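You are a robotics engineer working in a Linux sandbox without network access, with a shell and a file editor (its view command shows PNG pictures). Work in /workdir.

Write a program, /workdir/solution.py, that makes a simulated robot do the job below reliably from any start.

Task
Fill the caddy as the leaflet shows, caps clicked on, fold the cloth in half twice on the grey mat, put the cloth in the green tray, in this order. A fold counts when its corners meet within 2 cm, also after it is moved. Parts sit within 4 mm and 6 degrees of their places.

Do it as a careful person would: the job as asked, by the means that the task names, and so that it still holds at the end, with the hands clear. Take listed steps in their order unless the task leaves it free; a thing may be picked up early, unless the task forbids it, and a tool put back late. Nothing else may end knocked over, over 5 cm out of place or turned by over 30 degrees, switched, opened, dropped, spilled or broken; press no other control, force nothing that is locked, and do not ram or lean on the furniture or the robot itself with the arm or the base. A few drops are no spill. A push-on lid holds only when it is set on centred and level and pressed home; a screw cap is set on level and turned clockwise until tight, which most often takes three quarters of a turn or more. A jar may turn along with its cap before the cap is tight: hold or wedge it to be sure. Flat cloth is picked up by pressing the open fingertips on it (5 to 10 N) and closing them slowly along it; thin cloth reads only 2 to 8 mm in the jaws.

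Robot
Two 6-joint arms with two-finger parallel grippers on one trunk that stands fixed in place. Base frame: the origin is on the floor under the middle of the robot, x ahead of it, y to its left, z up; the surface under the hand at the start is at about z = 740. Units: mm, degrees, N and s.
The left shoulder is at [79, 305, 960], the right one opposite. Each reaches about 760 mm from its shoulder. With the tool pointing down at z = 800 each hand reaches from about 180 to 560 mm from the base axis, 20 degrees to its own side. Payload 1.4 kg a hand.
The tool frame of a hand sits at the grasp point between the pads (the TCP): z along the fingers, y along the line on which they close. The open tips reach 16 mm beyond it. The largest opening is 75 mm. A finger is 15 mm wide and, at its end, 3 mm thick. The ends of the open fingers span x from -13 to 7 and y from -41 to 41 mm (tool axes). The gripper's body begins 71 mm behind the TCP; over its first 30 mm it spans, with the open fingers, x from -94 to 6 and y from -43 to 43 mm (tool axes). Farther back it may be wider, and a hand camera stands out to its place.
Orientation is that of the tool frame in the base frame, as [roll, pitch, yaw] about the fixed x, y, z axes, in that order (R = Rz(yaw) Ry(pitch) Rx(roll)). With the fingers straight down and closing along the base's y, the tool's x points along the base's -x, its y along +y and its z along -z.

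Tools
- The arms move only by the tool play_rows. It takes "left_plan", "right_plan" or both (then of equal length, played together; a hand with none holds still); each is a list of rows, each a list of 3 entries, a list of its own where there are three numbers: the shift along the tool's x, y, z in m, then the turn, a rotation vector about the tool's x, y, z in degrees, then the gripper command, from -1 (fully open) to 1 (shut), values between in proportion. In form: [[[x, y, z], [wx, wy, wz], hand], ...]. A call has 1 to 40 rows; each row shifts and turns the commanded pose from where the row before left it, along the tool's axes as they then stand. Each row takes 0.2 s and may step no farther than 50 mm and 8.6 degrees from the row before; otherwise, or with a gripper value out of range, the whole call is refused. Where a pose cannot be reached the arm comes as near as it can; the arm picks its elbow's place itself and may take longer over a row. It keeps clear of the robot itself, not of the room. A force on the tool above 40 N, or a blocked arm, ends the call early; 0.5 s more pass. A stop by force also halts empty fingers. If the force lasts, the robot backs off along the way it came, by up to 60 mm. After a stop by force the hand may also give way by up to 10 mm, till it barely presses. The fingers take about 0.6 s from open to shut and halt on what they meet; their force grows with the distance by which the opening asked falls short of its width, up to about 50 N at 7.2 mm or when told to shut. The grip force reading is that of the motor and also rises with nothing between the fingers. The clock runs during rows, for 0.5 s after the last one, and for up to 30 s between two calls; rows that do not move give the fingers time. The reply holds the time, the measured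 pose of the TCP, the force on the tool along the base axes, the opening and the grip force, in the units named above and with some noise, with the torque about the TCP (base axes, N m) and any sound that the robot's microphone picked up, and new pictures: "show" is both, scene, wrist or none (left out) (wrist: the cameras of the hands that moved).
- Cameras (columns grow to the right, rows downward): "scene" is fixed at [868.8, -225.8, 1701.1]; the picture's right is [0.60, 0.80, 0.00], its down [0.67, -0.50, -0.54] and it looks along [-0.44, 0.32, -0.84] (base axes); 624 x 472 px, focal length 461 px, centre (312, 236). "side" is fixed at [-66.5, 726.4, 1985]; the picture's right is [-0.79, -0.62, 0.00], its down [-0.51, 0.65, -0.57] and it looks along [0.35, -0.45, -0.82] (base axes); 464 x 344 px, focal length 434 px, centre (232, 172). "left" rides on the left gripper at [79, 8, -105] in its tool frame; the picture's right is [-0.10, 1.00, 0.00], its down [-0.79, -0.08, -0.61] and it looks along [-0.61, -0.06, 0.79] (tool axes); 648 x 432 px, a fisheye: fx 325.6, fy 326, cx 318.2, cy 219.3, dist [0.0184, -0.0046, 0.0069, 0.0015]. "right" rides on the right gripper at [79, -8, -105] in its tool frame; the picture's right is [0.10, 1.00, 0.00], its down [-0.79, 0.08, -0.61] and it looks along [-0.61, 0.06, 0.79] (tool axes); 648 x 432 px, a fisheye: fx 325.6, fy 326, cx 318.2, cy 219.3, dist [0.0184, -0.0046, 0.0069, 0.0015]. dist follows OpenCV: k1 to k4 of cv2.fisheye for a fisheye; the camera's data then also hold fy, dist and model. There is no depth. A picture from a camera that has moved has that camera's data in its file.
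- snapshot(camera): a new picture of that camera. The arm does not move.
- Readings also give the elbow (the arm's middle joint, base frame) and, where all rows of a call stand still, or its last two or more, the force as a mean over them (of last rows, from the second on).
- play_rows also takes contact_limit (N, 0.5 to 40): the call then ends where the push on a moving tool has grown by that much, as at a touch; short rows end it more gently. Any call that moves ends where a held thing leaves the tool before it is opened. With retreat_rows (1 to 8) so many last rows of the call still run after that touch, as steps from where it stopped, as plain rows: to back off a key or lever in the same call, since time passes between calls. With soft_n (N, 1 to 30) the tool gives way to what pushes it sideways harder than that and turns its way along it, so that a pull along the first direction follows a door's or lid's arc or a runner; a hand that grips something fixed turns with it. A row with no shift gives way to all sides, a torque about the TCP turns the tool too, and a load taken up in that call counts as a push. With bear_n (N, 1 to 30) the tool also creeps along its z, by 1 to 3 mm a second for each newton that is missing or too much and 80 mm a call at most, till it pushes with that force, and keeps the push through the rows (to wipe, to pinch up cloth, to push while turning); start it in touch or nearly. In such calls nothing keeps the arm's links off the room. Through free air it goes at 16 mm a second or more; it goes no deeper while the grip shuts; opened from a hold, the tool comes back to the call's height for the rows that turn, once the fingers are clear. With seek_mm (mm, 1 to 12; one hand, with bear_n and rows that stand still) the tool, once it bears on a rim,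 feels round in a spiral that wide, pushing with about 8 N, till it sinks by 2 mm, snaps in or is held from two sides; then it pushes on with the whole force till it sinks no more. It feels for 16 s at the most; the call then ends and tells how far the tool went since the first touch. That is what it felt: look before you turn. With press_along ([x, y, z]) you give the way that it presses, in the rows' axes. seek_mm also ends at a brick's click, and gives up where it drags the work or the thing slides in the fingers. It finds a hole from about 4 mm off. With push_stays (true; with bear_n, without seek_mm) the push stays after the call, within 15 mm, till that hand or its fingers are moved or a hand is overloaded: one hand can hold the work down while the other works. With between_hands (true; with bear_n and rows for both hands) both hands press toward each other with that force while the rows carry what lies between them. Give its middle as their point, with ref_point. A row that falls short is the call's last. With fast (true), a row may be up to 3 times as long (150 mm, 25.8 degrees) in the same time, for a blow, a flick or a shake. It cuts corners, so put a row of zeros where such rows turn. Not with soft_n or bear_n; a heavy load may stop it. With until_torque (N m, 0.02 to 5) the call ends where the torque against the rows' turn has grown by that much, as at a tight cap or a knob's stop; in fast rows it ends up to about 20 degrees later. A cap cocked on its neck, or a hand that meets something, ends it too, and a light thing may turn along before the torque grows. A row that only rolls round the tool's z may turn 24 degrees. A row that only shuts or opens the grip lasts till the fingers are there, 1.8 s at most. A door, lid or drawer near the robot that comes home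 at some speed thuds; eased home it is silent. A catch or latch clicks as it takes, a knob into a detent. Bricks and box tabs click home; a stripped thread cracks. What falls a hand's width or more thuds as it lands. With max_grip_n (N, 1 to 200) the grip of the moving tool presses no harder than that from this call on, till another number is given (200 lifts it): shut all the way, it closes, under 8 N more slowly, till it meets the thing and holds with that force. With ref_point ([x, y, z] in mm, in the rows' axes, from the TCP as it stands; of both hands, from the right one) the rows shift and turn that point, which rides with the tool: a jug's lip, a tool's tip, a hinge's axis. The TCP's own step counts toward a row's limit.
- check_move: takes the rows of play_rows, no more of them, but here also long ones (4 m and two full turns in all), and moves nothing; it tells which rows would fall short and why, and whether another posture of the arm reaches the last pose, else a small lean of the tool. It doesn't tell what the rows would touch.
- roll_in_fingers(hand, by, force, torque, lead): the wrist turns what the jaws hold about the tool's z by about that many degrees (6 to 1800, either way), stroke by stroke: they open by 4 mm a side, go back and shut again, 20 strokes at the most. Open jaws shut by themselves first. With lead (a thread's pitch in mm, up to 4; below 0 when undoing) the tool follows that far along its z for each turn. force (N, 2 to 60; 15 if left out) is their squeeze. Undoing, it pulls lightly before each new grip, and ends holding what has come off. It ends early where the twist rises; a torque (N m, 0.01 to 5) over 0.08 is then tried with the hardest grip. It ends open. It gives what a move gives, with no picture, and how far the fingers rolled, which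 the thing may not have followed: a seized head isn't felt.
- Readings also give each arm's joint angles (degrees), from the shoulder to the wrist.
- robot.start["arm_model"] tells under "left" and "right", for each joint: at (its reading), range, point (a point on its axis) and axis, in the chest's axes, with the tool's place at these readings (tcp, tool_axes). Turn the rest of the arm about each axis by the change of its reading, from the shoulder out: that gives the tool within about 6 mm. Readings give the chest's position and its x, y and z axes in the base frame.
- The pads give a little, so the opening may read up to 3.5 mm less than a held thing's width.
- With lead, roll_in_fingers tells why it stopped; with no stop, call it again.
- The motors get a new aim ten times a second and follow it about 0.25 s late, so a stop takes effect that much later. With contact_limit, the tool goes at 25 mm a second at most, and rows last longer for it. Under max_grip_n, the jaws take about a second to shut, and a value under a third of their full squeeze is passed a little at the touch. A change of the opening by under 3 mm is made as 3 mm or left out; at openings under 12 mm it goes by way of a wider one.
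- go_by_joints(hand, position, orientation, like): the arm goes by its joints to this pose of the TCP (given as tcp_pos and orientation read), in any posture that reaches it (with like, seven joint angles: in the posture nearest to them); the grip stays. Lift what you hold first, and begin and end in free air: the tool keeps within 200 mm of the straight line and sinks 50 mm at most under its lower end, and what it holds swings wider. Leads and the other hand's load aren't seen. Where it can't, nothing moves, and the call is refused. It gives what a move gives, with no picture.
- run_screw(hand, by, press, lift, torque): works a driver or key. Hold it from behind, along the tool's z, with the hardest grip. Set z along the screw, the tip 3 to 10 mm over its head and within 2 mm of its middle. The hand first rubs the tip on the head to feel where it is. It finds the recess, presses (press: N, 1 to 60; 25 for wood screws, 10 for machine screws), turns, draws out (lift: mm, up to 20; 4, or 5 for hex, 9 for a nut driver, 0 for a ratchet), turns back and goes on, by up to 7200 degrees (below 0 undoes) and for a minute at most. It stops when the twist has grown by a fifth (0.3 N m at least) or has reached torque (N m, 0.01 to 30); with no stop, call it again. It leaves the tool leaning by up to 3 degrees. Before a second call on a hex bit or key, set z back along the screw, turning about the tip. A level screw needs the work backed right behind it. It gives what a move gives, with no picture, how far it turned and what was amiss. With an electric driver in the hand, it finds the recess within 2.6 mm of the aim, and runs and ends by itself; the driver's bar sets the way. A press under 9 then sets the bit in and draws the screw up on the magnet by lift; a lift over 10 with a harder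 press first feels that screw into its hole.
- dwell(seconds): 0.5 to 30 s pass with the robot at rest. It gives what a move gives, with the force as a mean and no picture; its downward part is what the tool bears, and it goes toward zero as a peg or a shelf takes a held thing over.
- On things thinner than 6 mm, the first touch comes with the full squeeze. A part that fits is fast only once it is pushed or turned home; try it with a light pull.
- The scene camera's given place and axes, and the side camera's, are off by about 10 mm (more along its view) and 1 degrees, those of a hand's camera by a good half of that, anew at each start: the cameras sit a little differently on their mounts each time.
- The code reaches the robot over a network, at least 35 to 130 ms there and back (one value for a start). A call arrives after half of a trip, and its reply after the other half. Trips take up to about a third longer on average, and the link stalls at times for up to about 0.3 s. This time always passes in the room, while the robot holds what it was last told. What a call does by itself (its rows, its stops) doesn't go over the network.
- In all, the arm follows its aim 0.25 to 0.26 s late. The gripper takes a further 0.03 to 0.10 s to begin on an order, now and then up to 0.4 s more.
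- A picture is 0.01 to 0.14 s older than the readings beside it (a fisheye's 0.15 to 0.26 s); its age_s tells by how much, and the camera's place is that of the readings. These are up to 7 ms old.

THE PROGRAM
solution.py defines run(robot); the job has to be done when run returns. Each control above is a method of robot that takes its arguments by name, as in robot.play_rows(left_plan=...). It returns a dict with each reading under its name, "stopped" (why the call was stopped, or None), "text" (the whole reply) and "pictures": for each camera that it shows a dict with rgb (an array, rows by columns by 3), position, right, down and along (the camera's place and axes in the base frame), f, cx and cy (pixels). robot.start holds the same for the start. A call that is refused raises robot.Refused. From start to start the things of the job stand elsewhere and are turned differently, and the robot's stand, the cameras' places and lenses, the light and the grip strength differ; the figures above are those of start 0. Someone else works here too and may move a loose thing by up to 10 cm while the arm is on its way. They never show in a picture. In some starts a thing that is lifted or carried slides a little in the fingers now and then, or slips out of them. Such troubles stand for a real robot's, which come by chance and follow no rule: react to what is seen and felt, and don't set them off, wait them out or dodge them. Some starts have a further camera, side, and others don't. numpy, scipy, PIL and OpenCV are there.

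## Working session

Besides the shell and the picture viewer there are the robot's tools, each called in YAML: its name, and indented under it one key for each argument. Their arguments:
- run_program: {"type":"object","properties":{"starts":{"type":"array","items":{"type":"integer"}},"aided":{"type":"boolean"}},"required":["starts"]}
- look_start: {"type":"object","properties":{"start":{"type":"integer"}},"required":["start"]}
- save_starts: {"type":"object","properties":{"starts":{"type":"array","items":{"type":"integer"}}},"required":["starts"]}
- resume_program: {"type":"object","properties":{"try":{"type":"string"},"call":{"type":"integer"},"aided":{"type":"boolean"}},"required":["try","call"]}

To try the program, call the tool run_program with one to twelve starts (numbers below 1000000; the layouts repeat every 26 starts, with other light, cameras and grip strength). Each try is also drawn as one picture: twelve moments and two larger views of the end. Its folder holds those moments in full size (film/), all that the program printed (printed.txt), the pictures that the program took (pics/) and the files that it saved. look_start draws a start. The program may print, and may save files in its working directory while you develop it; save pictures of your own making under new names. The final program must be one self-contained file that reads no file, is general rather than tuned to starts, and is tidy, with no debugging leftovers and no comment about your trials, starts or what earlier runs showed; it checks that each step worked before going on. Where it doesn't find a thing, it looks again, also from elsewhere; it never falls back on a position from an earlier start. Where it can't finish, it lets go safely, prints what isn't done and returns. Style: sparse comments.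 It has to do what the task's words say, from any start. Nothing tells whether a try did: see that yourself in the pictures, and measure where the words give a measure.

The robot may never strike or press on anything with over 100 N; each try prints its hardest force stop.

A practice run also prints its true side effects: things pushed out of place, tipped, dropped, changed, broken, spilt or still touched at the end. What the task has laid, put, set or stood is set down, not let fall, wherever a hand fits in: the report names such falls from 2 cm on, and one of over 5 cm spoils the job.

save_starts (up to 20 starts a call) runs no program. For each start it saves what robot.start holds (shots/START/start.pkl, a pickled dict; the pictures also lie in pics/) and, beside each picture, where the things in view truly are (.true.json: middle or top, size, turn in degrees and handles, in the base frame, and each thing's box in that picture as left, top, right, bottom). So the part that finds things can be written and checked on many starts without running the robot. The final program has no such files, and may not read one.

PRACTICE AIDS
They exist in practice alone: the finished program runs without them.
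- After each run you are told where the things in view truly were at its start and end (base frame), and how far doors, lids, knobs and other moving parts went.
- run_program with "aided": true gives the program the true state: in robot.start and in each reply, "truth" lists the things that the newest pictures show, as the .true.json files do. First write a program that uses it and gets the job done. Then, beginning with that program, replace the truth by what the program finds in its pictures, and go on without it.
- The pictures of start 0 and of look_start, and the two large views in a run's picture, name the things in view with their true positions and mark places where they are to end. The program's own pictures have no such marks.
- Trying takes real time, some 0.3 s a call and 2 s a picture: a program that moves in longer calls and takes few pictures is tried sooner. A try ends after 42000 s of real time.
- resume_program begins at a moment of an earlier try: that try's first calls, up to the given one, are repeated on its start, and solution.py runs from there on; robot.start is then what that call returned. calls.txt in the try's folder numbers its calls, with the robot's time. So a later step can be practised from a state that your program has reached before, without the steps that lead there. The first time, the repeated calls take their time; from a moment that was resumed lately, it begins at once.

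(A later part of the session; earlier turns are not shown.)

```bash
cd /workdir && cat src/d_view.py src/f_things.py
```

```text
class Lens:
    """A hand's fisheye camera."""

    def __init__(self, picture):
        self.K = np.array([picture['f'], picture['fy'], picture['cx'], picture['cy']], float)
        self.dist = np.r_[np.array(picture['dist'], float)[::-1], 1.]
        self.size = picture['rgb'].shape[:2]
        self.cast = np.ones(3, np.float32)

    def pixels(self, X):
        r = np.maximum(np.hypot(X[..., 0], X[..., 1]), 1e-9)
        angle = np.minimum(np.arctan2(r, X[..., 2]), 1.6)
        return self.K[2:] + self.K[:2] * X[..., :2] * (angle * np.polyval(self.dist, angle ** 2) / r)[..., None]

    def rays(self, uv):
        xy = (uv - self.K[2:]) / self.K[:2]
        angle = bent = np.maximum(norm(xy), 1e-9)
        for _ in range(6):
            angle = bent / np.polyval(self.dist, angle ** 2)
        return np.concatenate([xy * (np.sin(angle) / bent)[..., None], np.cos(angle)[..., None]], -1)


def sample(image, uv):
    flat_ = uv.reshape(-1, 2).astype(np.float32)
    padded = np.r_[flat_, np.zeros((-len(flat_) % 512 + 512, 2), np.float32)].reshape(-1, 512, 2)
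    values = cv2.remap(image, padded, None, cv2.INTER_LINEAR)
    return values.reshape((-1,) + image.shape[2:])[:len(flat_)].reshape(uv.shape[:-1] + image.shape[2:])


class View:
    """A picture from a hand's camera, with the arm's state when it was taken."""

    def __init__(self, arm, rgb):
        self.arm, self.lens, self.rgb = arm, arm.lens, rgb
        self.q, self.opening = arm.q.copy(), arm.opening
        self.update()

    def update(self):
        self.tool = self.arm.tool(self.q)
        self.pose = self.tool * self.arm.mount

    def pixels(self, points):
        return self.lens.pixels((points - self.pose.p) @ self.pose.R)

    def ground(self, uv, z):
        ray = self.lens.rays(np.asarray(uv, float)) @ self.pose.R.T
        return self.pose.p + ray * ((z - self.pose.p[2]) / np.minimum(ray[..., 2:], -1e-3))

    @cached_property
    def clear(self):
        """The pixels that the hand leaves free."""
        covered = np.zeros(self.lens.size, np.uint8)
        body = np.concatenate([along([[x, -60, -68], [x, 60, -68]], 10) for x in (10, -94)])
        for part in [finger_points(self.opening, sign, 4) for sign in (-1, 1)] + [body]:
            uv = self.lens.pixels(self.arm.mount.inv().carry(part))
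            cv2.fillConvexPoly(covered, cv2.convexHull(np.round(uv).astype(np.int32)), 1)
        v, u = np.indices(covered.shape)
        covered[(np.hypot(u - self.lens.K[2], v - self.lens.K[3]) > 350) | (v > 395)] = 1
        return 1 - cv2.dilate(covered, np.ones((9, 9), np.uint8), borderValue=1)

    def sees(self, points):
        return sample(self.clear, self.pixels(points)) > 0

    def white(self):
        """The colour of the brightest part of the table in view."""
        grid = np.stack(np.meshgrid(np.arange(0, self.lens.size[1], 4), np.arange(0, self.lens.size[0], 4)), -1)
        spots = self.ground(grid, TABLE)
        values = self.rgb[::4, ::4][(self.clear[::4, ::4] > 0) & (norm(spots - self.pose.p) < 900)].astype(np.float32)
        if len(values) < 100:
            return 180 * self.lens.cast
        level = (values / self.lens.cast).min(1)
        return np.median(values[level >= np.percentile(level, 85)], 0)

    @cached_property
    def colour(self):
        """The picture scaled so that the table is about 1, 1, 1."""
        level = np.clip((self.white() / self.lens.cast).max(), 110, 255)
        return (self.rgb / (self.lens.cast * level)).astype(np.float32)

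    @cached_property
    def dullness(self):
        """Low on all that is dark or coloured."""
        return cv2.GaussianBlur(self.colour ** 1.5, (0, 0), .6).min(2)

    def edges(self, outline, reach):
        """Looks for each point of an outline (point, tangent, way to the brighter side) across the edge."""
        points = outline[:, 0]
        uv = self.pixels(points)
        tangent = unit(self.pixels(points + .1 * outline[:, 1]) - uv)
        normal = tangent[:, ::-1] * [1, -1]
        normal *= np.sign(np.sum(normal * (self.pixels(points + .1 * outline[:, 2]) - uv), 1))[:, None]
        steps = np.arange(-reach - 1.5, reach + 1.6, .5)
        lines = uv[:, None] + steps[:, None] * normal[:, None]
        profile = sum(sample(self.dullness, lines + k * tangent[:, None]) for k in (-1, 0, 1)) / 3
        free = sample(self.clear, lines)
        slope = (profile[:, 4:] - profile[:, :-4]) * free[:, 4:] * free[:, :-4]
        rows = np.arange(len(uv))
        peaks = (slope[:, 1:-1] >= slope[:, 2:]) & (slope[:, 1:-1] > slope[:, :-2])
        best = 1 + (peaks * slope[:, 1:-1] / (1 + (steps[3:-3] / reach) ** 2)).argmax(1)
        before, top, after = (slope[rows, best + k] for k in (-1, 0, 1))
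        offset = steps[best + 2] + .5 * np.clip((after - before) / np.maximum(4 * top - 2 * before - 2 * after, 1e-6), -.5, .5)
        return uv + offset[:, None] * normal, normal, top * peaks[rows, best - 1] / (profile[rows, best + 4] + .3)


def rim(corners, step, bright=1.):
    """Outline of a level, anticlockwise polygon; brighter outside, or inside."""
    corners = np.asarray(corners, float)
    parts = []
    for a, b in zip(corners, np.roll(corners, -1, 0)):
        n = max(int(norm(b - a) / step), 1)
        points = a + (b - a) * ((np.arange(n) + .5) / n)[:, None]
        parts.append(np.stack(np.broadcast_arrays(points, unit(b - a), bright * np.cross(unit(b - a), UP)), 1))
    return np.concatenate(parts)


def rectangle(x0, x1, y0, y1, z):
    return np.array([[x0, y0, z], [x1, y0, z], [x1, y1, z], [x0, y1, z]], float)


def circle(x, y, z, radius, n=24):
    return [x, y, z] + radius * rot(2, np.arange(n) * 360 / n)[..., 0]


def placed(outline, pose):
    return outline @ pose.R.T + np.array([pose.p, [0, 0, 0], [0, 0, 0]])


class Map:
    """A grid over the table, for pictures as from straight above."""

    def __init__(self, x0, x1, y0, y1, step):
        self.step, self.corner = step, np.array([x0, y0], float)
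        self.xy = np.stack(np.meshgrid(np.arange(x0, x1, step), np.arange(y0, y1, step), indexing='ij'), -1).astype(float)

    def spots(self, z):
        return np.dstack([self.xy, np.full(self.xy.shape[:2], z)])

    def layers(self, views, z):
        """Each view's colours at that height; NaN where it sees nothing."""
        layers = []
        for view in views:
            uv = view.pixels(self.spots(z))
            layers.append(np.where(sample(view.clear, uv)[..., None] > 0, sample(view.colour, uv), np.nan))
        return np.array(layers)

    def search(self, terms, yaws):
        """Best place and yaw of a pattern: terms pair an evidence map with a weight function of x and y."""
        best = np.full(self.xy.shape[:2], -np.inf, np.float32), np.zeros(self.xy.shape[:2])
        for yaw in yaws:
            score = 0
            for evidence, radius, weight in terms:
                ticks = np.arange(-int(radius / self.step), int(radius / self.step) + 1) * self.step
                x, y = np.moveaxis(np.stack(np.meshgrid(ticks, ticks, indexing='ij'), -1) @ rot(2, yaw)[:2, :2], -1, 0)
                score = score + cv2.filter2D(np.float32(evidence), -1, np.float32(weight(x, y)), borderType=cv2.BORDER_CONSTANT)
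            best[1][score > best[0]] = yaw
            np.maximum(best[0], score, out=best[0])
        return best

    def peaks(self, scores, yaws, count, apart):
        scores, found = scores.copy(), []
        for _ in range(count):
            i = np.unravel_index(scores.argmax(), scores.shape)
            found.append((float(scores[i]), *self.xy[i], yaws[i]))
            scores[norm(self.xy - self.xy[i]) < apart] = -np.inf
        return found


def share(region):
    return region / max(region.sum(), 1)


def consensus(values, quantile=.5, least=1):
    """A quantile over the views that see each spot; 0 where too few do."""
    count = np.sum(~np.isnan(values), 0)
    index = np.maximum(count - 1, 0) * quantile
    ordered = np.sort(values, 0)
    middle = sum(np.take_along_axis(ordered, f(index).astype(int)[None], 0)[0] for f in (np.floor, np.ceil)) / 2
    return np.where(count >= least, middle, 0)
INKS = ('black', 'blue', 'red', 'green')
HUES = {'red': (1, 11), 'orange': (24, 9), 'yellow': (46, 9), 'green': (137, 25), 'blue': (226, 7.5), 'cloth': (214, 14)}
HOLES = {ink: np.array([-66. + 44 * k, 30., 46.]) for k, ink in enumerate(INKS)}
FLOOR, DECK, HOLE_DEPTH = 4., 20., 40.
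POCKET, RING = np.array([-27., -20., FLOOR]), np.array([61., -20., FLOOR])
MARKER_LENGTH, CAP_LENGTH, CAP_SEAT = 128., 40., 100.
RACK_BARS = (16, 27), (75, 88)


def painted(outline):
    """Edges that show from wherever they can be seen."""
    return np.concatenate([outline, outline[:, 2:], -outline[:, 2:]], 1)


def creases(points, tangent, one, other):
    """Edges that show only as the silhouette between two faces."""
    return np.stack(np.broadcast_arrays(points, tangent, one + other, one, other), -2).reshape(-1, 5, 3)


def lathe(profile, ends):
    """Edges of a coloured piece of revolution; each end is 'free' or borders on 'white'."""
    out, step = rot(2, np.arange(48) * 7.5)[..., 0], rot(2, 3.75)
    z, r = np.array(profile, float).T
    sides = [unit(out * (z[k + 1] - z[k]) - UP * (r[k + 1] - r[k])) for k in range(len(z) - 1)]
    edges = []
    for k, side in enumerate(sides):
        a, b = out * r[k] + UP * z[k], out * r[k + 1] + UP * z[k + 1]
        n = int((z[k + 1] - z[k]) / 2)
        edges += [creases(a + (b - a) * (i + .5) / n, unit(b - a), side @ step, side @ step.T) for i in range(n)]
    for k, sign in ((0, -1), (-1, 1)):
        points, tangent, away = (out * r[k] + UP * z[k])[::2], np.cross(UP, out)[::2], sign * UP
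        if ends[k] == 'free':
            edges.append(creases(points, tangent, sides[k][::2], away))
        elif ends[k] == 'white':
            edges.append(painted(np.stack(np.broadcast_arrays(points, tangent, away), 1)))
    return np.concatenate(edges)


def brick(x, y, z):
    edges = []
    for height, face in ((0, -UP), (z, UP)):
        points, tangent, side = np.moveaxis(rim(rectangle(-x, x, -y, y, height), 4), 1, 0)
        edges.append(creases(points, tangent, side, face))
    for a, b in ((1, 1), (1, -1), (-1, 1), (-1, -1)):
        edges.append(creases(np.linspace([a * x, b * y, 3], [a * x, b * y, z - 3], 6), UP, np.array([a, 0., 0.]), np.array([0., b, 0.])))
    return np.concatenate(edges)


def beads(z0, z1, radius):
    return np.array([[0, 0, z, radius] for z in np.linspace(z0 + radius, z1 - radius, int((z1 - z0) / radius))])


class Shape:
    def __init__(self, edges, solids, balls):
        self.edges, self.solids, self.balls = edges, solids, balls
        self.middle = (balls[:, :3].min(0) + balls[:, :3].max(0)) / 2

    def outline(self, eye):
        sight = eye - self.edges[:, 0]
        return self.edges[np.sum(sight * self.edges[:, 3], 1) * np.sum(sight * self.edges[:, 4], 1) < 0, :3]


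MARKER = Shape(np.r_[lathe([(0, 8.5), (21.5, 8.5)], ('free', 'white')), lathe([(79.5, 8.6), (99, 8.6)], ('white', None)),
                     lathe([(102, 7), (110, 7), (121, 3)], (None, None))],
               [rod(0, 100, 8.5), rod(100, 113, 7), rod(113, MARKER_LENGTH, 4)], np.r_[beads(0, 112, 9), beads(110, MARKER_LENGTH, 5)])
CAP = Shape(lathe([(.4, 10), (CAP_LENGTH - .4, 10)], ('free', 'free')), [rod(.4, CAP_LENGTH - .4, 10)], beads(0, CAP_LENGTH, 10))
BOTTLE = Shape(lathe([(0, 18.25), (77, 18.25)], ('free', None)), [rod(0, 82, 18.25), rod(82, 102, 11), rod(102, 117, 7)],
               np.r_[beads(0, 90, 18.25), beads(88, 117, 10)])
ERASER = Shape(brick(54.3, 21.9, 29.8), [box(-54.5, 54.5, -22.2, 22.2, 0, 30)],
               np.array([[x, y, 15.5, 15.5] for x in np.linspace(-42, 42, 6) for y in (-9, 9)]))
CADDY = Shape(painted(np.concatenate([rim(circle(*hole, 9.5, 16), 9) for hole in HOLES.values()] + [
    rim(rectangle(-90, 90, 10, 50, 46), 5, -1), rim(circle(*RING[:2], DECK, 20.3), 9), rim(rectangle(-84, 30, -44.5, 4.5, DECK), 5),
    rim(rectangle(-90, 90, -50, 40, DECK), 5, -1)])),
    [box(-90, 90, 10, 50, 0, 46), box(-90, 90, -50, 10, 0, DECK)],
    np.array([[x, y, 20., 20.] for x in np.linspace(-75, 75, 7) for y in (-34, 0, 34)]))
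TRAY = Shape(brick(101, 101, 30), [box(97, 102, -102, 102, 0, 30).at(flat(0, 0, 0, yaw)) for yaw in (0, 90, 180, 270)], np.array([[0, 0, 15., 15.]]))


class Thing:
    def __init__(self, name, shape, colour=None):
        self.name, self.shape, self.colour = name, shape, colour
        self.pose = self.base = None

    def middle(self):
        return (self.pose * Pose(self.shape.middle)).p

    def solids(self):
        return [solid.at(self.pose) for solid in self.shape.solids] if self.pose else []


def hidden(points, eye, solids, margin):
    rays = points[:, None] + unit(eye - points)[:, None] * np.arange(2., 150, 3)[:, None]
    return gap(solids, np.dstack([rays, np.zeros(rays.shape[:2])]), 3.) < margin


def fit(shape, pose, views, spread, reaches=(8, 4, 2), others=(), held=False, about=None):
    """Moves a shape onto its edges in the views; returns its pose and the share of its outline that was found."""
    x, spread, about = np.zeros(6), np.array(spread, float), pose.p if about is None else about
    moved = lambda x: Pose(about + x[:3], turn(x[3:])) * pose.shifted(-about)
    for reach in reaches:
        terms, expected = [], 0
        for view in views:
            frame = view.tool if held else Pose()
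            where = frame * moved(x)
            eye = where.inv().carry(view.pose.p[None])[0]
            outline = shape.outline(eye)
            outline = outline[view.sees(where.carry(outline[:, 0])) & ~hidden(outline[:, 0], eye, shape.solids, -.7)]
            outline = outline[~hidden(where.carry(outline[:, 0]), view.pose.p, others, 2)]
            if len(outline):
                uv, normal, strength = view.edges(placed(outline, where), reach)
                good = strength > .025
                terms.append((view, frame, outline[good, 0], uv[good], normal[good], np.minimum(strength[good] / .12, 1)))
                expected += len(outline)
        if expected < 12:
            return pose, 0.
        misses = lambda x: np.concatenate([np.sum((view.pixels((frame * moved(x)).carry(points)) - uv) * normal, 1)
                                           for view, frame, points, uv, normal, _ in terms])
        trust = np.concatenate([term[-1] for term in terms])
        for leeway in (.6 * reach, .4 * reach, .3 * reach):
            miss = misses(x)
            weight = trust / (1 + (miss / leeway) ** 2) / .7
            J = np.stack([misses(x + 1e-3 * e) - miss for e in np.eye(6)], 1) * weight[:, None] / 1e-3
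            x -= np.linalg.solve(J.T @ J + np.diag(spread ** -2), J.T @ (weight * miss) + x / spread ** 2)
    return moved(x), float(np.sum(np.abs(misses(x)) < 1.2) / expected)


def tint(colour, name):
    """How surely pixels have that colour, from 0 to 1; NaN stays."""
    if name == 'black':
        return np.clip((.48 - colour.max(-1)) * 7, 0, 1) * np.clip((.16 - np.ptp(colour, axis=-1)) * 15, 0, 1)
    if name == 'white':
        return np.clip((colour.min(-1) - .55) * 6, 0, 1) * np.clip((.2 - np.ptp(colour, axis=-1)) * 12, 0, 1)
    hsv = cv2.cvtColor(np.float32(np.nan_to_num(colour)).reshape(-1, 1, 3), cv2.COLOR_RGB2HSV).reshape(colour.shape)
    hue, width = HUES[name]
    return np.clip(3.5 - 3 * np.abs(wrap(hsv[..., 0] - hue)) / width, 0, 1) * np.clip((hsv[..., 1] - .22) * 7, 0, 1) + 0 * colour[..., 0]


def patch(x, y, x0, x1, half):
    return (x >= x0) & (x <= x1) & (np.abs(y) <= half)


def lying(x, y, z, yaw):
    return Pose([x, y, z], rot(2, yaw) @ rot(1, 90))


def guesses(thing, views, grid, count=3):
    """Likely poses of a thing that rests on the table, from its colours as seen from above."""
    def evidence(z, name=thing.colour):
        return consensus(tint(grid.layers(views, z), name), .4)

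    def blob(x0, x1, half, fringe=7):
        return lambda x, y: share(patch(x, y, x0, x1, half)) - .7 * share(
            patch(x, y, x0 - 2 * fringe, x1 + 2 * fringe, half + 2 * fringe) & ~patch(x, y, x0 - fringe, x1 + fringe, half + fringe))

    def best(terms, yaws, apart=15):
        return [peak[1:] for peak in grid.peaks(*grid.search(terms, yaws), count, apart) if peak[0] > .3]

    if thing.shape is MARKER:
        terms = [(evidence(TABLE + 12), 80, lambda x, y: .4 * share(patch(x, y, -62, -43, 7)) + .4 * share(patch(x, y, 20, 42, 7))
                  + .2 * share(patch(x, y, 42, 58, 4)) - .7 * share(patch(x, y, -34, 12, 8)) - .4 * share(patch(x, y, 48, 64, 14) & (np.abs(y) > 8))),
                 (evidence(TABLE + 14, 'white') - 1, 80, lambda x, y: .4 * share(patch(x, y, -34, 12, 5)))]
        return [lying(x, y, TABLE + 12, yaw) * Pose(-64 * UP) for x, y, yaw in best(terms, np.arange(0, 360, 5))]
    if thing.shape is CAP:
        return [lying(x, y, TABLE + 10, yaw) * Pose(-20 * UP) for x, y, yaw in best([(evidence(TABLE + 10), 50, blob(-20, 20, 10))], np.arange(0, 180, 7.5))]
    if thing.shape is BOTTLE:
        disc = lambda x, y: (share(np.hypot(x, y) < 18) - .5 * share(np.abs(np.hypot(x, y) - 27) < 6)) / 3
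        return [flat(x, y, TABLE) for x, y, _ in best([(evidence(TABLE + z), 40, disc) for z in (8, 40, 72)], [0])]
    if thing.shape is ERASER:
        return [flat(x, y, TABLE, yaw) for x, y, yaw in best([(evidence(TABLE + 30), 90, blob(-55, 55, 22.5, 6))], np.arange(0, 180, 4))]
    if thing.shape is TRAY:
        return [flat(x, y, TABLE, yaw) for x, y, yaw in best([(evidence(TABLE + 18), 190, blob(-101, 101, 101, 14))], np.arange(-45, 45, 5))]
    off = lambda x, y: np.hypot(wrap(x + 22, 44), y)
    row = lambda x, y: share(patch(x, y, -88, 88, 18) & (off(x, y) > 12)) - share((off(x, y) < 8) & (np.abs(x) < 88))
    light = consensus(grid.layers(views, TABLE + 46).min(-1))
    rows = best([(1.4 * light, 95, row)], np.arange(0, 180, 2), 12)
    return [flat(x, y, TABLE, yaw + flip) * Pose([0, -30, 0]) for x, y, yaw in rows for flip in (0, 180)]


def boards(points, chance):
    """Solids for the leaning leaflets, from the points that were measured on them."""
    found = []
    while len(points) >= 8:
        triples = points[chance.integers(len(points), size=(1500, 3))]
        normals = unit(np.cross(triples[:, 1] - triples[:, 0], triples[:, 2] - triples[:, 0]))
        on = (np.abs(np.sum((points - triples[:, :1]) * normals[:, None], -1)) < 3) & (np.abs(np.abs(normals[:, 2:]) - .5) < .3)
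        on &= norm(points - triples[:, :1]) < 480
        on = on[on.sum(1).argmax()]
        if on.sum() < 8:
            break
        middle = points[on].mean(0)
        normal = np.linalg.svd(points[on] - middle)[2][2]
        normal *= np.sign(normal[2])
        level = unit(np.cross(UP, normal))
        face = Pose(middle, np.c_[level, np.cross(normal, level), normal])
        across, foot = (points[on] - middle) @ level, (TABLE - middle[2]) / face.R[2, 1]
        spare = max((440 - np.ptp(across)) / 2, 20)
        found.append(box(across.min() - spare, across.max() + spare, foot, foot + 340, -120, 2).at(face))
        points = points[found[-1].distance(points) > 15]
    return found


def cloth_outline(views, grid, z):
    """Points round the cloth as seen from above, if it lies at that height."""
    blue = np.uint8(cv2.GaussianBlur(np.float32(consensus(tint(grid.layers(views, z), 'cloth'))), (3, 3), 0) > .5)
    blue = cv2.morphologyEx(blue, cv2.MORPH_OPEN, np.ones((3, 3), np.uint8))
    contour = max(cv2.findContours(blue, cv2.RETR_EXTERNAL, cv2.CHAIN_APPROX_NONE)[0], key=cv2.contourArea, default=None)
    if contour is None or cv2.contourArea(contour) * grid.step ** 2 < 5000:
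        raise Stuck('the cloth was not found')
    return grid.corner + grid.step * contour[:, 0, ::-1]


def area(polygon):
    x, y = polygon[..., 0], polygon[..., 1]
    return np.sum(x * np.roll(y, -1, -1) - y * np.roll(x, -1, -1), -1) / 2


def corners_of(outline):
    """The four points of an outline that enclose the most, anticlockwise."""
    hull = cv2.approxPolyDP(cv2.convexHull(np.float32(outline)), 1., True)[:, 0]
    fours = hull[list(combinations(range(len(hull)), 4))]
    return np.float64(fours[area(fours).argmax()])
```

```bash
cd /workdir && cat dev/rec.py dev/dbg.py dev/cd1.py dev/cd2.py build.py off.py tp.py
```

```text
import pickle, time, os, traceback, glob, io
np.set_printoptions(precision=1, suppress=True, linewidth=200)
class Rec:
    def __init__(self, robot, n0=0):
        self._r = robot; self.n = n0; self.start = robot.start; self.Refused = robot.Refused
        self._f = open('log.pkl', 'wb'); self._t = open('text.txt', 'w'); self.truth = {}; self.last = robot.start
        self._save('start', {}, robot.start)
    def _save(self, name, kw, r):
        r2 = dict(r)
        r2['pictures'] = {k: {**{a: b for a, b in v.items() if a != 'rgb'}, 'png': cv2.imencode('.png', v['rgb'])[1]} for k, v in r.get('pictures', {}).items()} if name == 'start' else list(r.get('pictures', {}))
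        pickle.dump((self.n, name, kw, r2), self._f); self._f.flush()
        for t in r.get('truth') or []: self.truth[t['name']] = t
        extra = [l for l in r.get('text', '').split('\n') if l and not l.startswith(('left_', 'right_', 'chest', 'clock', 'left joints', 'right joints'))]
        print(self.n, name, {k: (len(v) if k.endswith('plan') else v) for k, v in kw.items()}, r.get('clock'), r.get('stopped'), extra, file=self._t, flush=True)
    def __getattr__(self, name):
        f = getattr(self._r, name)
        def g(**kw):
            self.n += 1
            r = f(**kw); self._save(name, kw, r)
            if 'clock' in r and name != 'check_move': self.last = r
            return r
        return g
_out = []
def log(*a):
    if not _out: _out.append(open('out.txt', 'w'))
    print(*a, file=_out[0], flush=True)
def _png(b): return cv2.imdecode(b, 1)
def _blank(c): return c.__new__(c)
class _P(pickle.Pickler):
    def __init__(s, f):
        super().__init__(f); s.names = {id(v): k for k, v in globals().items() if isinstance(v, (type, Shape)) and k[0] != '_' or k in ('_png', '_blank')}
    def persistent_id(s, o):
        if isinstance(o, Rec): return 'robot'
        if isinstance(o, View) : o.__dict__.pop('colour', None); o.__dict__.pop('dullness', None); o.__dict__.pop('clear', None)
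        return s.names.get(id(o))
def dump(o, path):
    with open(path, 'wb') as f: _P(f).dump(o)
def undump(path, robot=None):
    class U(pickle.Unpickler):
        def persistent_load(s, k): return robot if k == 'robot' else globals()[k]
    return U(open(path, 'rb')).load()
def checkpoint(bench, tag=''):
    r = bench.robot
    dump(bench.__dict__, 'ck_%d_%s_%s.pkl' % (r.n, tag, r.last.get('clock'))); log('checkpoint', r.n, tag)
def restore(cls, robot):
    st = robot.start; best = None
    for f in sorted(glob.glob('/workdir/runs/' + open('/workdir/tmp/from').read().strip() + '*/ck_*.pkl')):
        if abs(float(f[:-4].split('_')[-1]) - st['clock']) > 15: continue
        d = undump(f, robot)
        miss = sum(np.abs(a.q - joints_of(st, a.side)).max() for a in d['arms']) + abs(float(f[:-4].split('_')[-1]) - st['clock']) - 9 * (os.path.exists('/workdir/tmp/from') and '/' + open('/workdir/tmp/from').read().strip() in f)
        if best is None or miss <= best[0]: best = miss, f, d
    b = cls.__new__(cls); b.__dict__.update(best[2]); robot.n = int(os.path.basename(best[1]).split('_')[1]); log('restored', best[1], best[0])
    return b
TRUE_NAME = {'caddy': 'marker caddy', 'eraser': 'board eraser', 'bottle': 'board spray bottle'}
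TRUE_MID = {id(CADDY): 23, id(ERASER): 15.5, id(BOTTLE): 58, id(MARKER): 64, id(CAP): 20, id(TRAY): 4}
def _true(self, thing):
    T = self.robot.truth; t = T.get(TRUE_NAME.get(thing.name, thing.name.replace(' cap', ' marker cap'))); m = T.get('grey mat')
    if t is None or m is None: return None
    return (self.mat * flat(m['top'][0], m['top'][1], MAT).inv()).carry(np.array([t.get('centre') or t['top']], float))[0], t
def _note(self, tag, thing, pose, score=0):
    t = _true(self, thing); c = (pose * Pose(TRUE_MID[id(thing.shape)] * UP)).p
    log('   ', tag, thing.name, '%.2f' % score, 'moved', c - (thing.pose * Pose(TRUE_MID[id(thing.shape)] * UP)).p, *(('err', c - t[0], 'tilt', t[1].get('tilt')) if t else ()))
def _crop(self, view, spot, tag):
    cv2.imwrite('c_%03d_%s.jpg' % (self.robot.n, tag), view.rgb[..., ::-1])
def _desc(self, st):
    q = st.arm.joints(st.tool); return '%s tilt %.0f q5 %.0f q6 %.0f' % (st.arm.side, np.degrees(np.arccos(-st.tool.R[2, 2])), q[4], q[5])
def _shot(self, tag, cam='scene'):
    r = self.robot.snapshot(camera=cam); cv2.imwrite('s_%03d_%s.png' % (self.robot.n, tag), r['pictures'][cam]['rgb'][..., ::-1])
Motion.note, Motion.crop, Motion.desc, Motion.shot, Motion.true = _note, _crop, _desc, _shot, _true
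def run(robot):
    robot = Rec(robot); b = restore(Hands, robot)
    try:
        b.furnish(); b.shot('start'); far = lambda th: -norm((b.caddy.pose * Pose(HOLES[th.colour])).p - SHOULDER['left'])
        for th in sorted(b.markers, key=far)[:4]:
            for k in range(3):
                log(th.name, robot.n); b.find(th); g = b.seat(th); st, seat = b.plan(th, g); log('   take', b.desc(st), 'cost %.0f' % b.plan_cost, seat is g)
                b.take(th, st); b.put(st.arm, seat)
                if seat is g: break
            b.refit(th, b.gaze(th.middle(), 200., [th]))
        checkpoint(b, 'two')
    except Exception: print(traceback.format_exc()[-700:])
class L(Hands):
    def press(self, arm, goal):
        self.grip([arm], 0, 1, max_grip_n=200)
        for F in (4, 8, 12, 16, 20, 24, 28):
            r = self.play({arm: np.linspace(arm.order, self.bearing_on(arm, -F * UP, arm.hold.p), 5)[1:]})
            log('   press', F, (arm.tool() * arm.hold).p - goal.p, 'tilt %.1f' % norm(turn_of((arm.tool() * arm.hold).R.T @ goal.R)), arm.force, arm.opening, [l for l in r['text'].split('\n') if 'sound' in l or 'click' in l or 'hear' in l])
            if 'click' in r['text']: break
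        self.relax(arm); v = self.look(arm); self.crop(v, 0, 'pressed'); self.check_hold(arm, v); self.note('cap', arm.held, arm.tool() * arm.hold)
def run(robot):
    robot = Rec(robot); b = restore(L, robot)
    try:
        b.shot('start')
        for th in [b.caps[0], b.caps[2]]:
            for k in range(3):
                log(th.name, robot.n); b.face_cap(th, b.find(th)); g = b.seat(th); st, seat = b.plan(th, g); log('   take', b.desc(st), 'cost %.0f' % b.plan_cost, seat is g)
                b.take(th, st); b.put(st.arm, seat)
                if seat is g: break
            v = b.gaze(th.middle(), 200., [th]); b.crop(v, 0, 'after'); b.refit(th, v)
        checkpoint(b, 'caps')
    except Exception: print(traceback.format_exc()[-700:])
import sys,glob
parts=[open(f).read().strip('\n') for f in sorted(glob.glob('/workdir/src/[a-z]_*.py'))]
def join(parts): return '\n\n\n'.join(parts)+'\n'
open('/workdir/lib.py','w').write(join(parts+[open('/workdir/dev/rec.py').read()]))
if len(sys.argv)>1 and sys.argv[1]=='final': open('/workdir/solution.py','w').write(''.join(l for l in join(parts).splitlines(True) if not l.rstrip().endswith('# dev')))
elif len(sys.argv)>1: open('/workdir/solution.py','w').write(join(parts+[open('/workdir/dev/'+f+'.py').read() for f in ['rec']+sys.argv[1:]]))
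from lib import *
import pickle,glob,sys,time
from mont import mont
import camlib
np.set_printoptions(precision=2,suppress=True,linewidth=170)
def load(f):
    f=open(f,'rb');L=[]
    while True:
        try:L.append(pickle.load(f))
        except EOFError:return L
def start_of(d):
    st=load(d+'/log.pkl')[0][3]
    for p in st['pictures'].values(): p['rgb']=cv2.imdecode(p['png'],1)
    return st
def survey(d,side,sel=slice(None)):
    arm=Arm(side,start_of(d));V=[]
    for s,q,o,rgb in pickle.load(open(d+'/survey.pkl','rb'))[0]:
        if s==side: arm.q,arm.opening=q,o;V.append(View(arm,rgb))
    return arm,V[sel]
def cal(s,side='left'): return pickle.load(open(f'tmp/cal_{s}_{side}.pkl','rb'))
def to_world(mat,T):
    m=T['grey mat']['top'];return mat*flat(m[0],m[1],MAT).inv()
def bench(run,tag='cal',cls=None):
    f=sorted(glob.glob(f'/workdir/runs/{run}/ck_*_{tag}_*.pkl'),key=lambda f:int(f.split('ck_')[1].split('_')[0]))[-1]
    cls=cls or globals().get('Job') or Survey
    b=cls.__new__(cls);b.__dict__.update(undump(f));return b
def ortho(views,x0,x1,y0,y1,step,z=742):
    g=Map(x0,x1,y0,y1,step);L=g.layers(views,z)
    im=np.stack([consensus(L[...,k]) for k in (2,1,0)],-1)
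    return np.ascontiguousarray(np.uint8(np.clip(im[::-1,::-1]*220,0,255))),lambda p:(int((y1-p[1])/step),int((x1-p[0])/step))
from off import *
NAME={'caddy':'marker caddy','eraser':'board eraser','bottle':'board spray bottle'}
def fake(s,flip=0,cls=None):
    T=camlib.truth(s);cls=cls or Planner
    class R: start=camlib.start(s)
    b=cls(R);m=T['grey mat']['top'];b.mat=flat(m[0],m[1],MAT)
    b.landmarks=[np.zeros(3)];b.locate=lambda *a:None;b.views={b.left:[],b.right:[]};b.furnish()
    for a in b.arms:a.q=PARK[a.side].copy()
    for th in b.things:
        t=T[NAME.get(th.name,th.name.replace(' cap',' marker cap'))];c=t.get('centre') or t['top']
        if th.shape is MARKER: th.pose=lying(*c,0)*Pose(-64*UP);b.fixtures+=[box(c[0]-64+x0,c[0]-64+x1,c[1]-24,c[1]+24,740,750) for x0,x1 in((16,27),(75,88))]
        elif th.shape is CAP: th.pose=lying(*c,t['yaw']+180*flip)*Pose(-20*UP)
        else: th.pose=flat(c[0],c[1],TABLE,t['yaw'])
    return b
def one(p): return Pose([p.p],[p.R])
def desc(st):
    q=st.arm.joints(st.tool);return '%s t%.0f q5 %.0f q6 %.0f'%(st.arm.side[0],np.degrees(np.arccos(-st.tool.R[2,2])),q[4],q[5])
if __name__=='__main__':
  for s in map(int,sys.argv[2:]):
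    b=fake(s,int(sys.argv[1]));C=b.caddy.pose;out=[];t0=time.time()
    far=lambda th:-norm((C*Pose(HOLES[th.colour])).p-SHOULDER['left'])
    for th in sorted(b.markers,key=far)+sorted(b.caps,key=far)+[b.eraser,b.bottle]:
        o=th.name[:2]+th.name.split()[-1][0].upper();g=b.seat(th)
        try:
            for k in range(3):
                t,seat=b.plan(th,g);L=b.leaves(t.arm,th,seat,Holds(one(t.hold),[t.width],[0]));l=L.stance(0,L.cost.argmin())
                o+=' %.0f/t%.0f%s'%(b.plan_cost,np.degrees(np.arccos(-l.tool.R[2,2])),'R'*(l.arm.side=='right'));th.pose=l.tool*t.hold
                if seat is g:break
        except Stuck: o+=' FAIL'
        out.append(o);th.pose=g.poses()[0]
    print(s,'%.0fs'%(time.time()-t0),' | '.join(out),flush=True)
```

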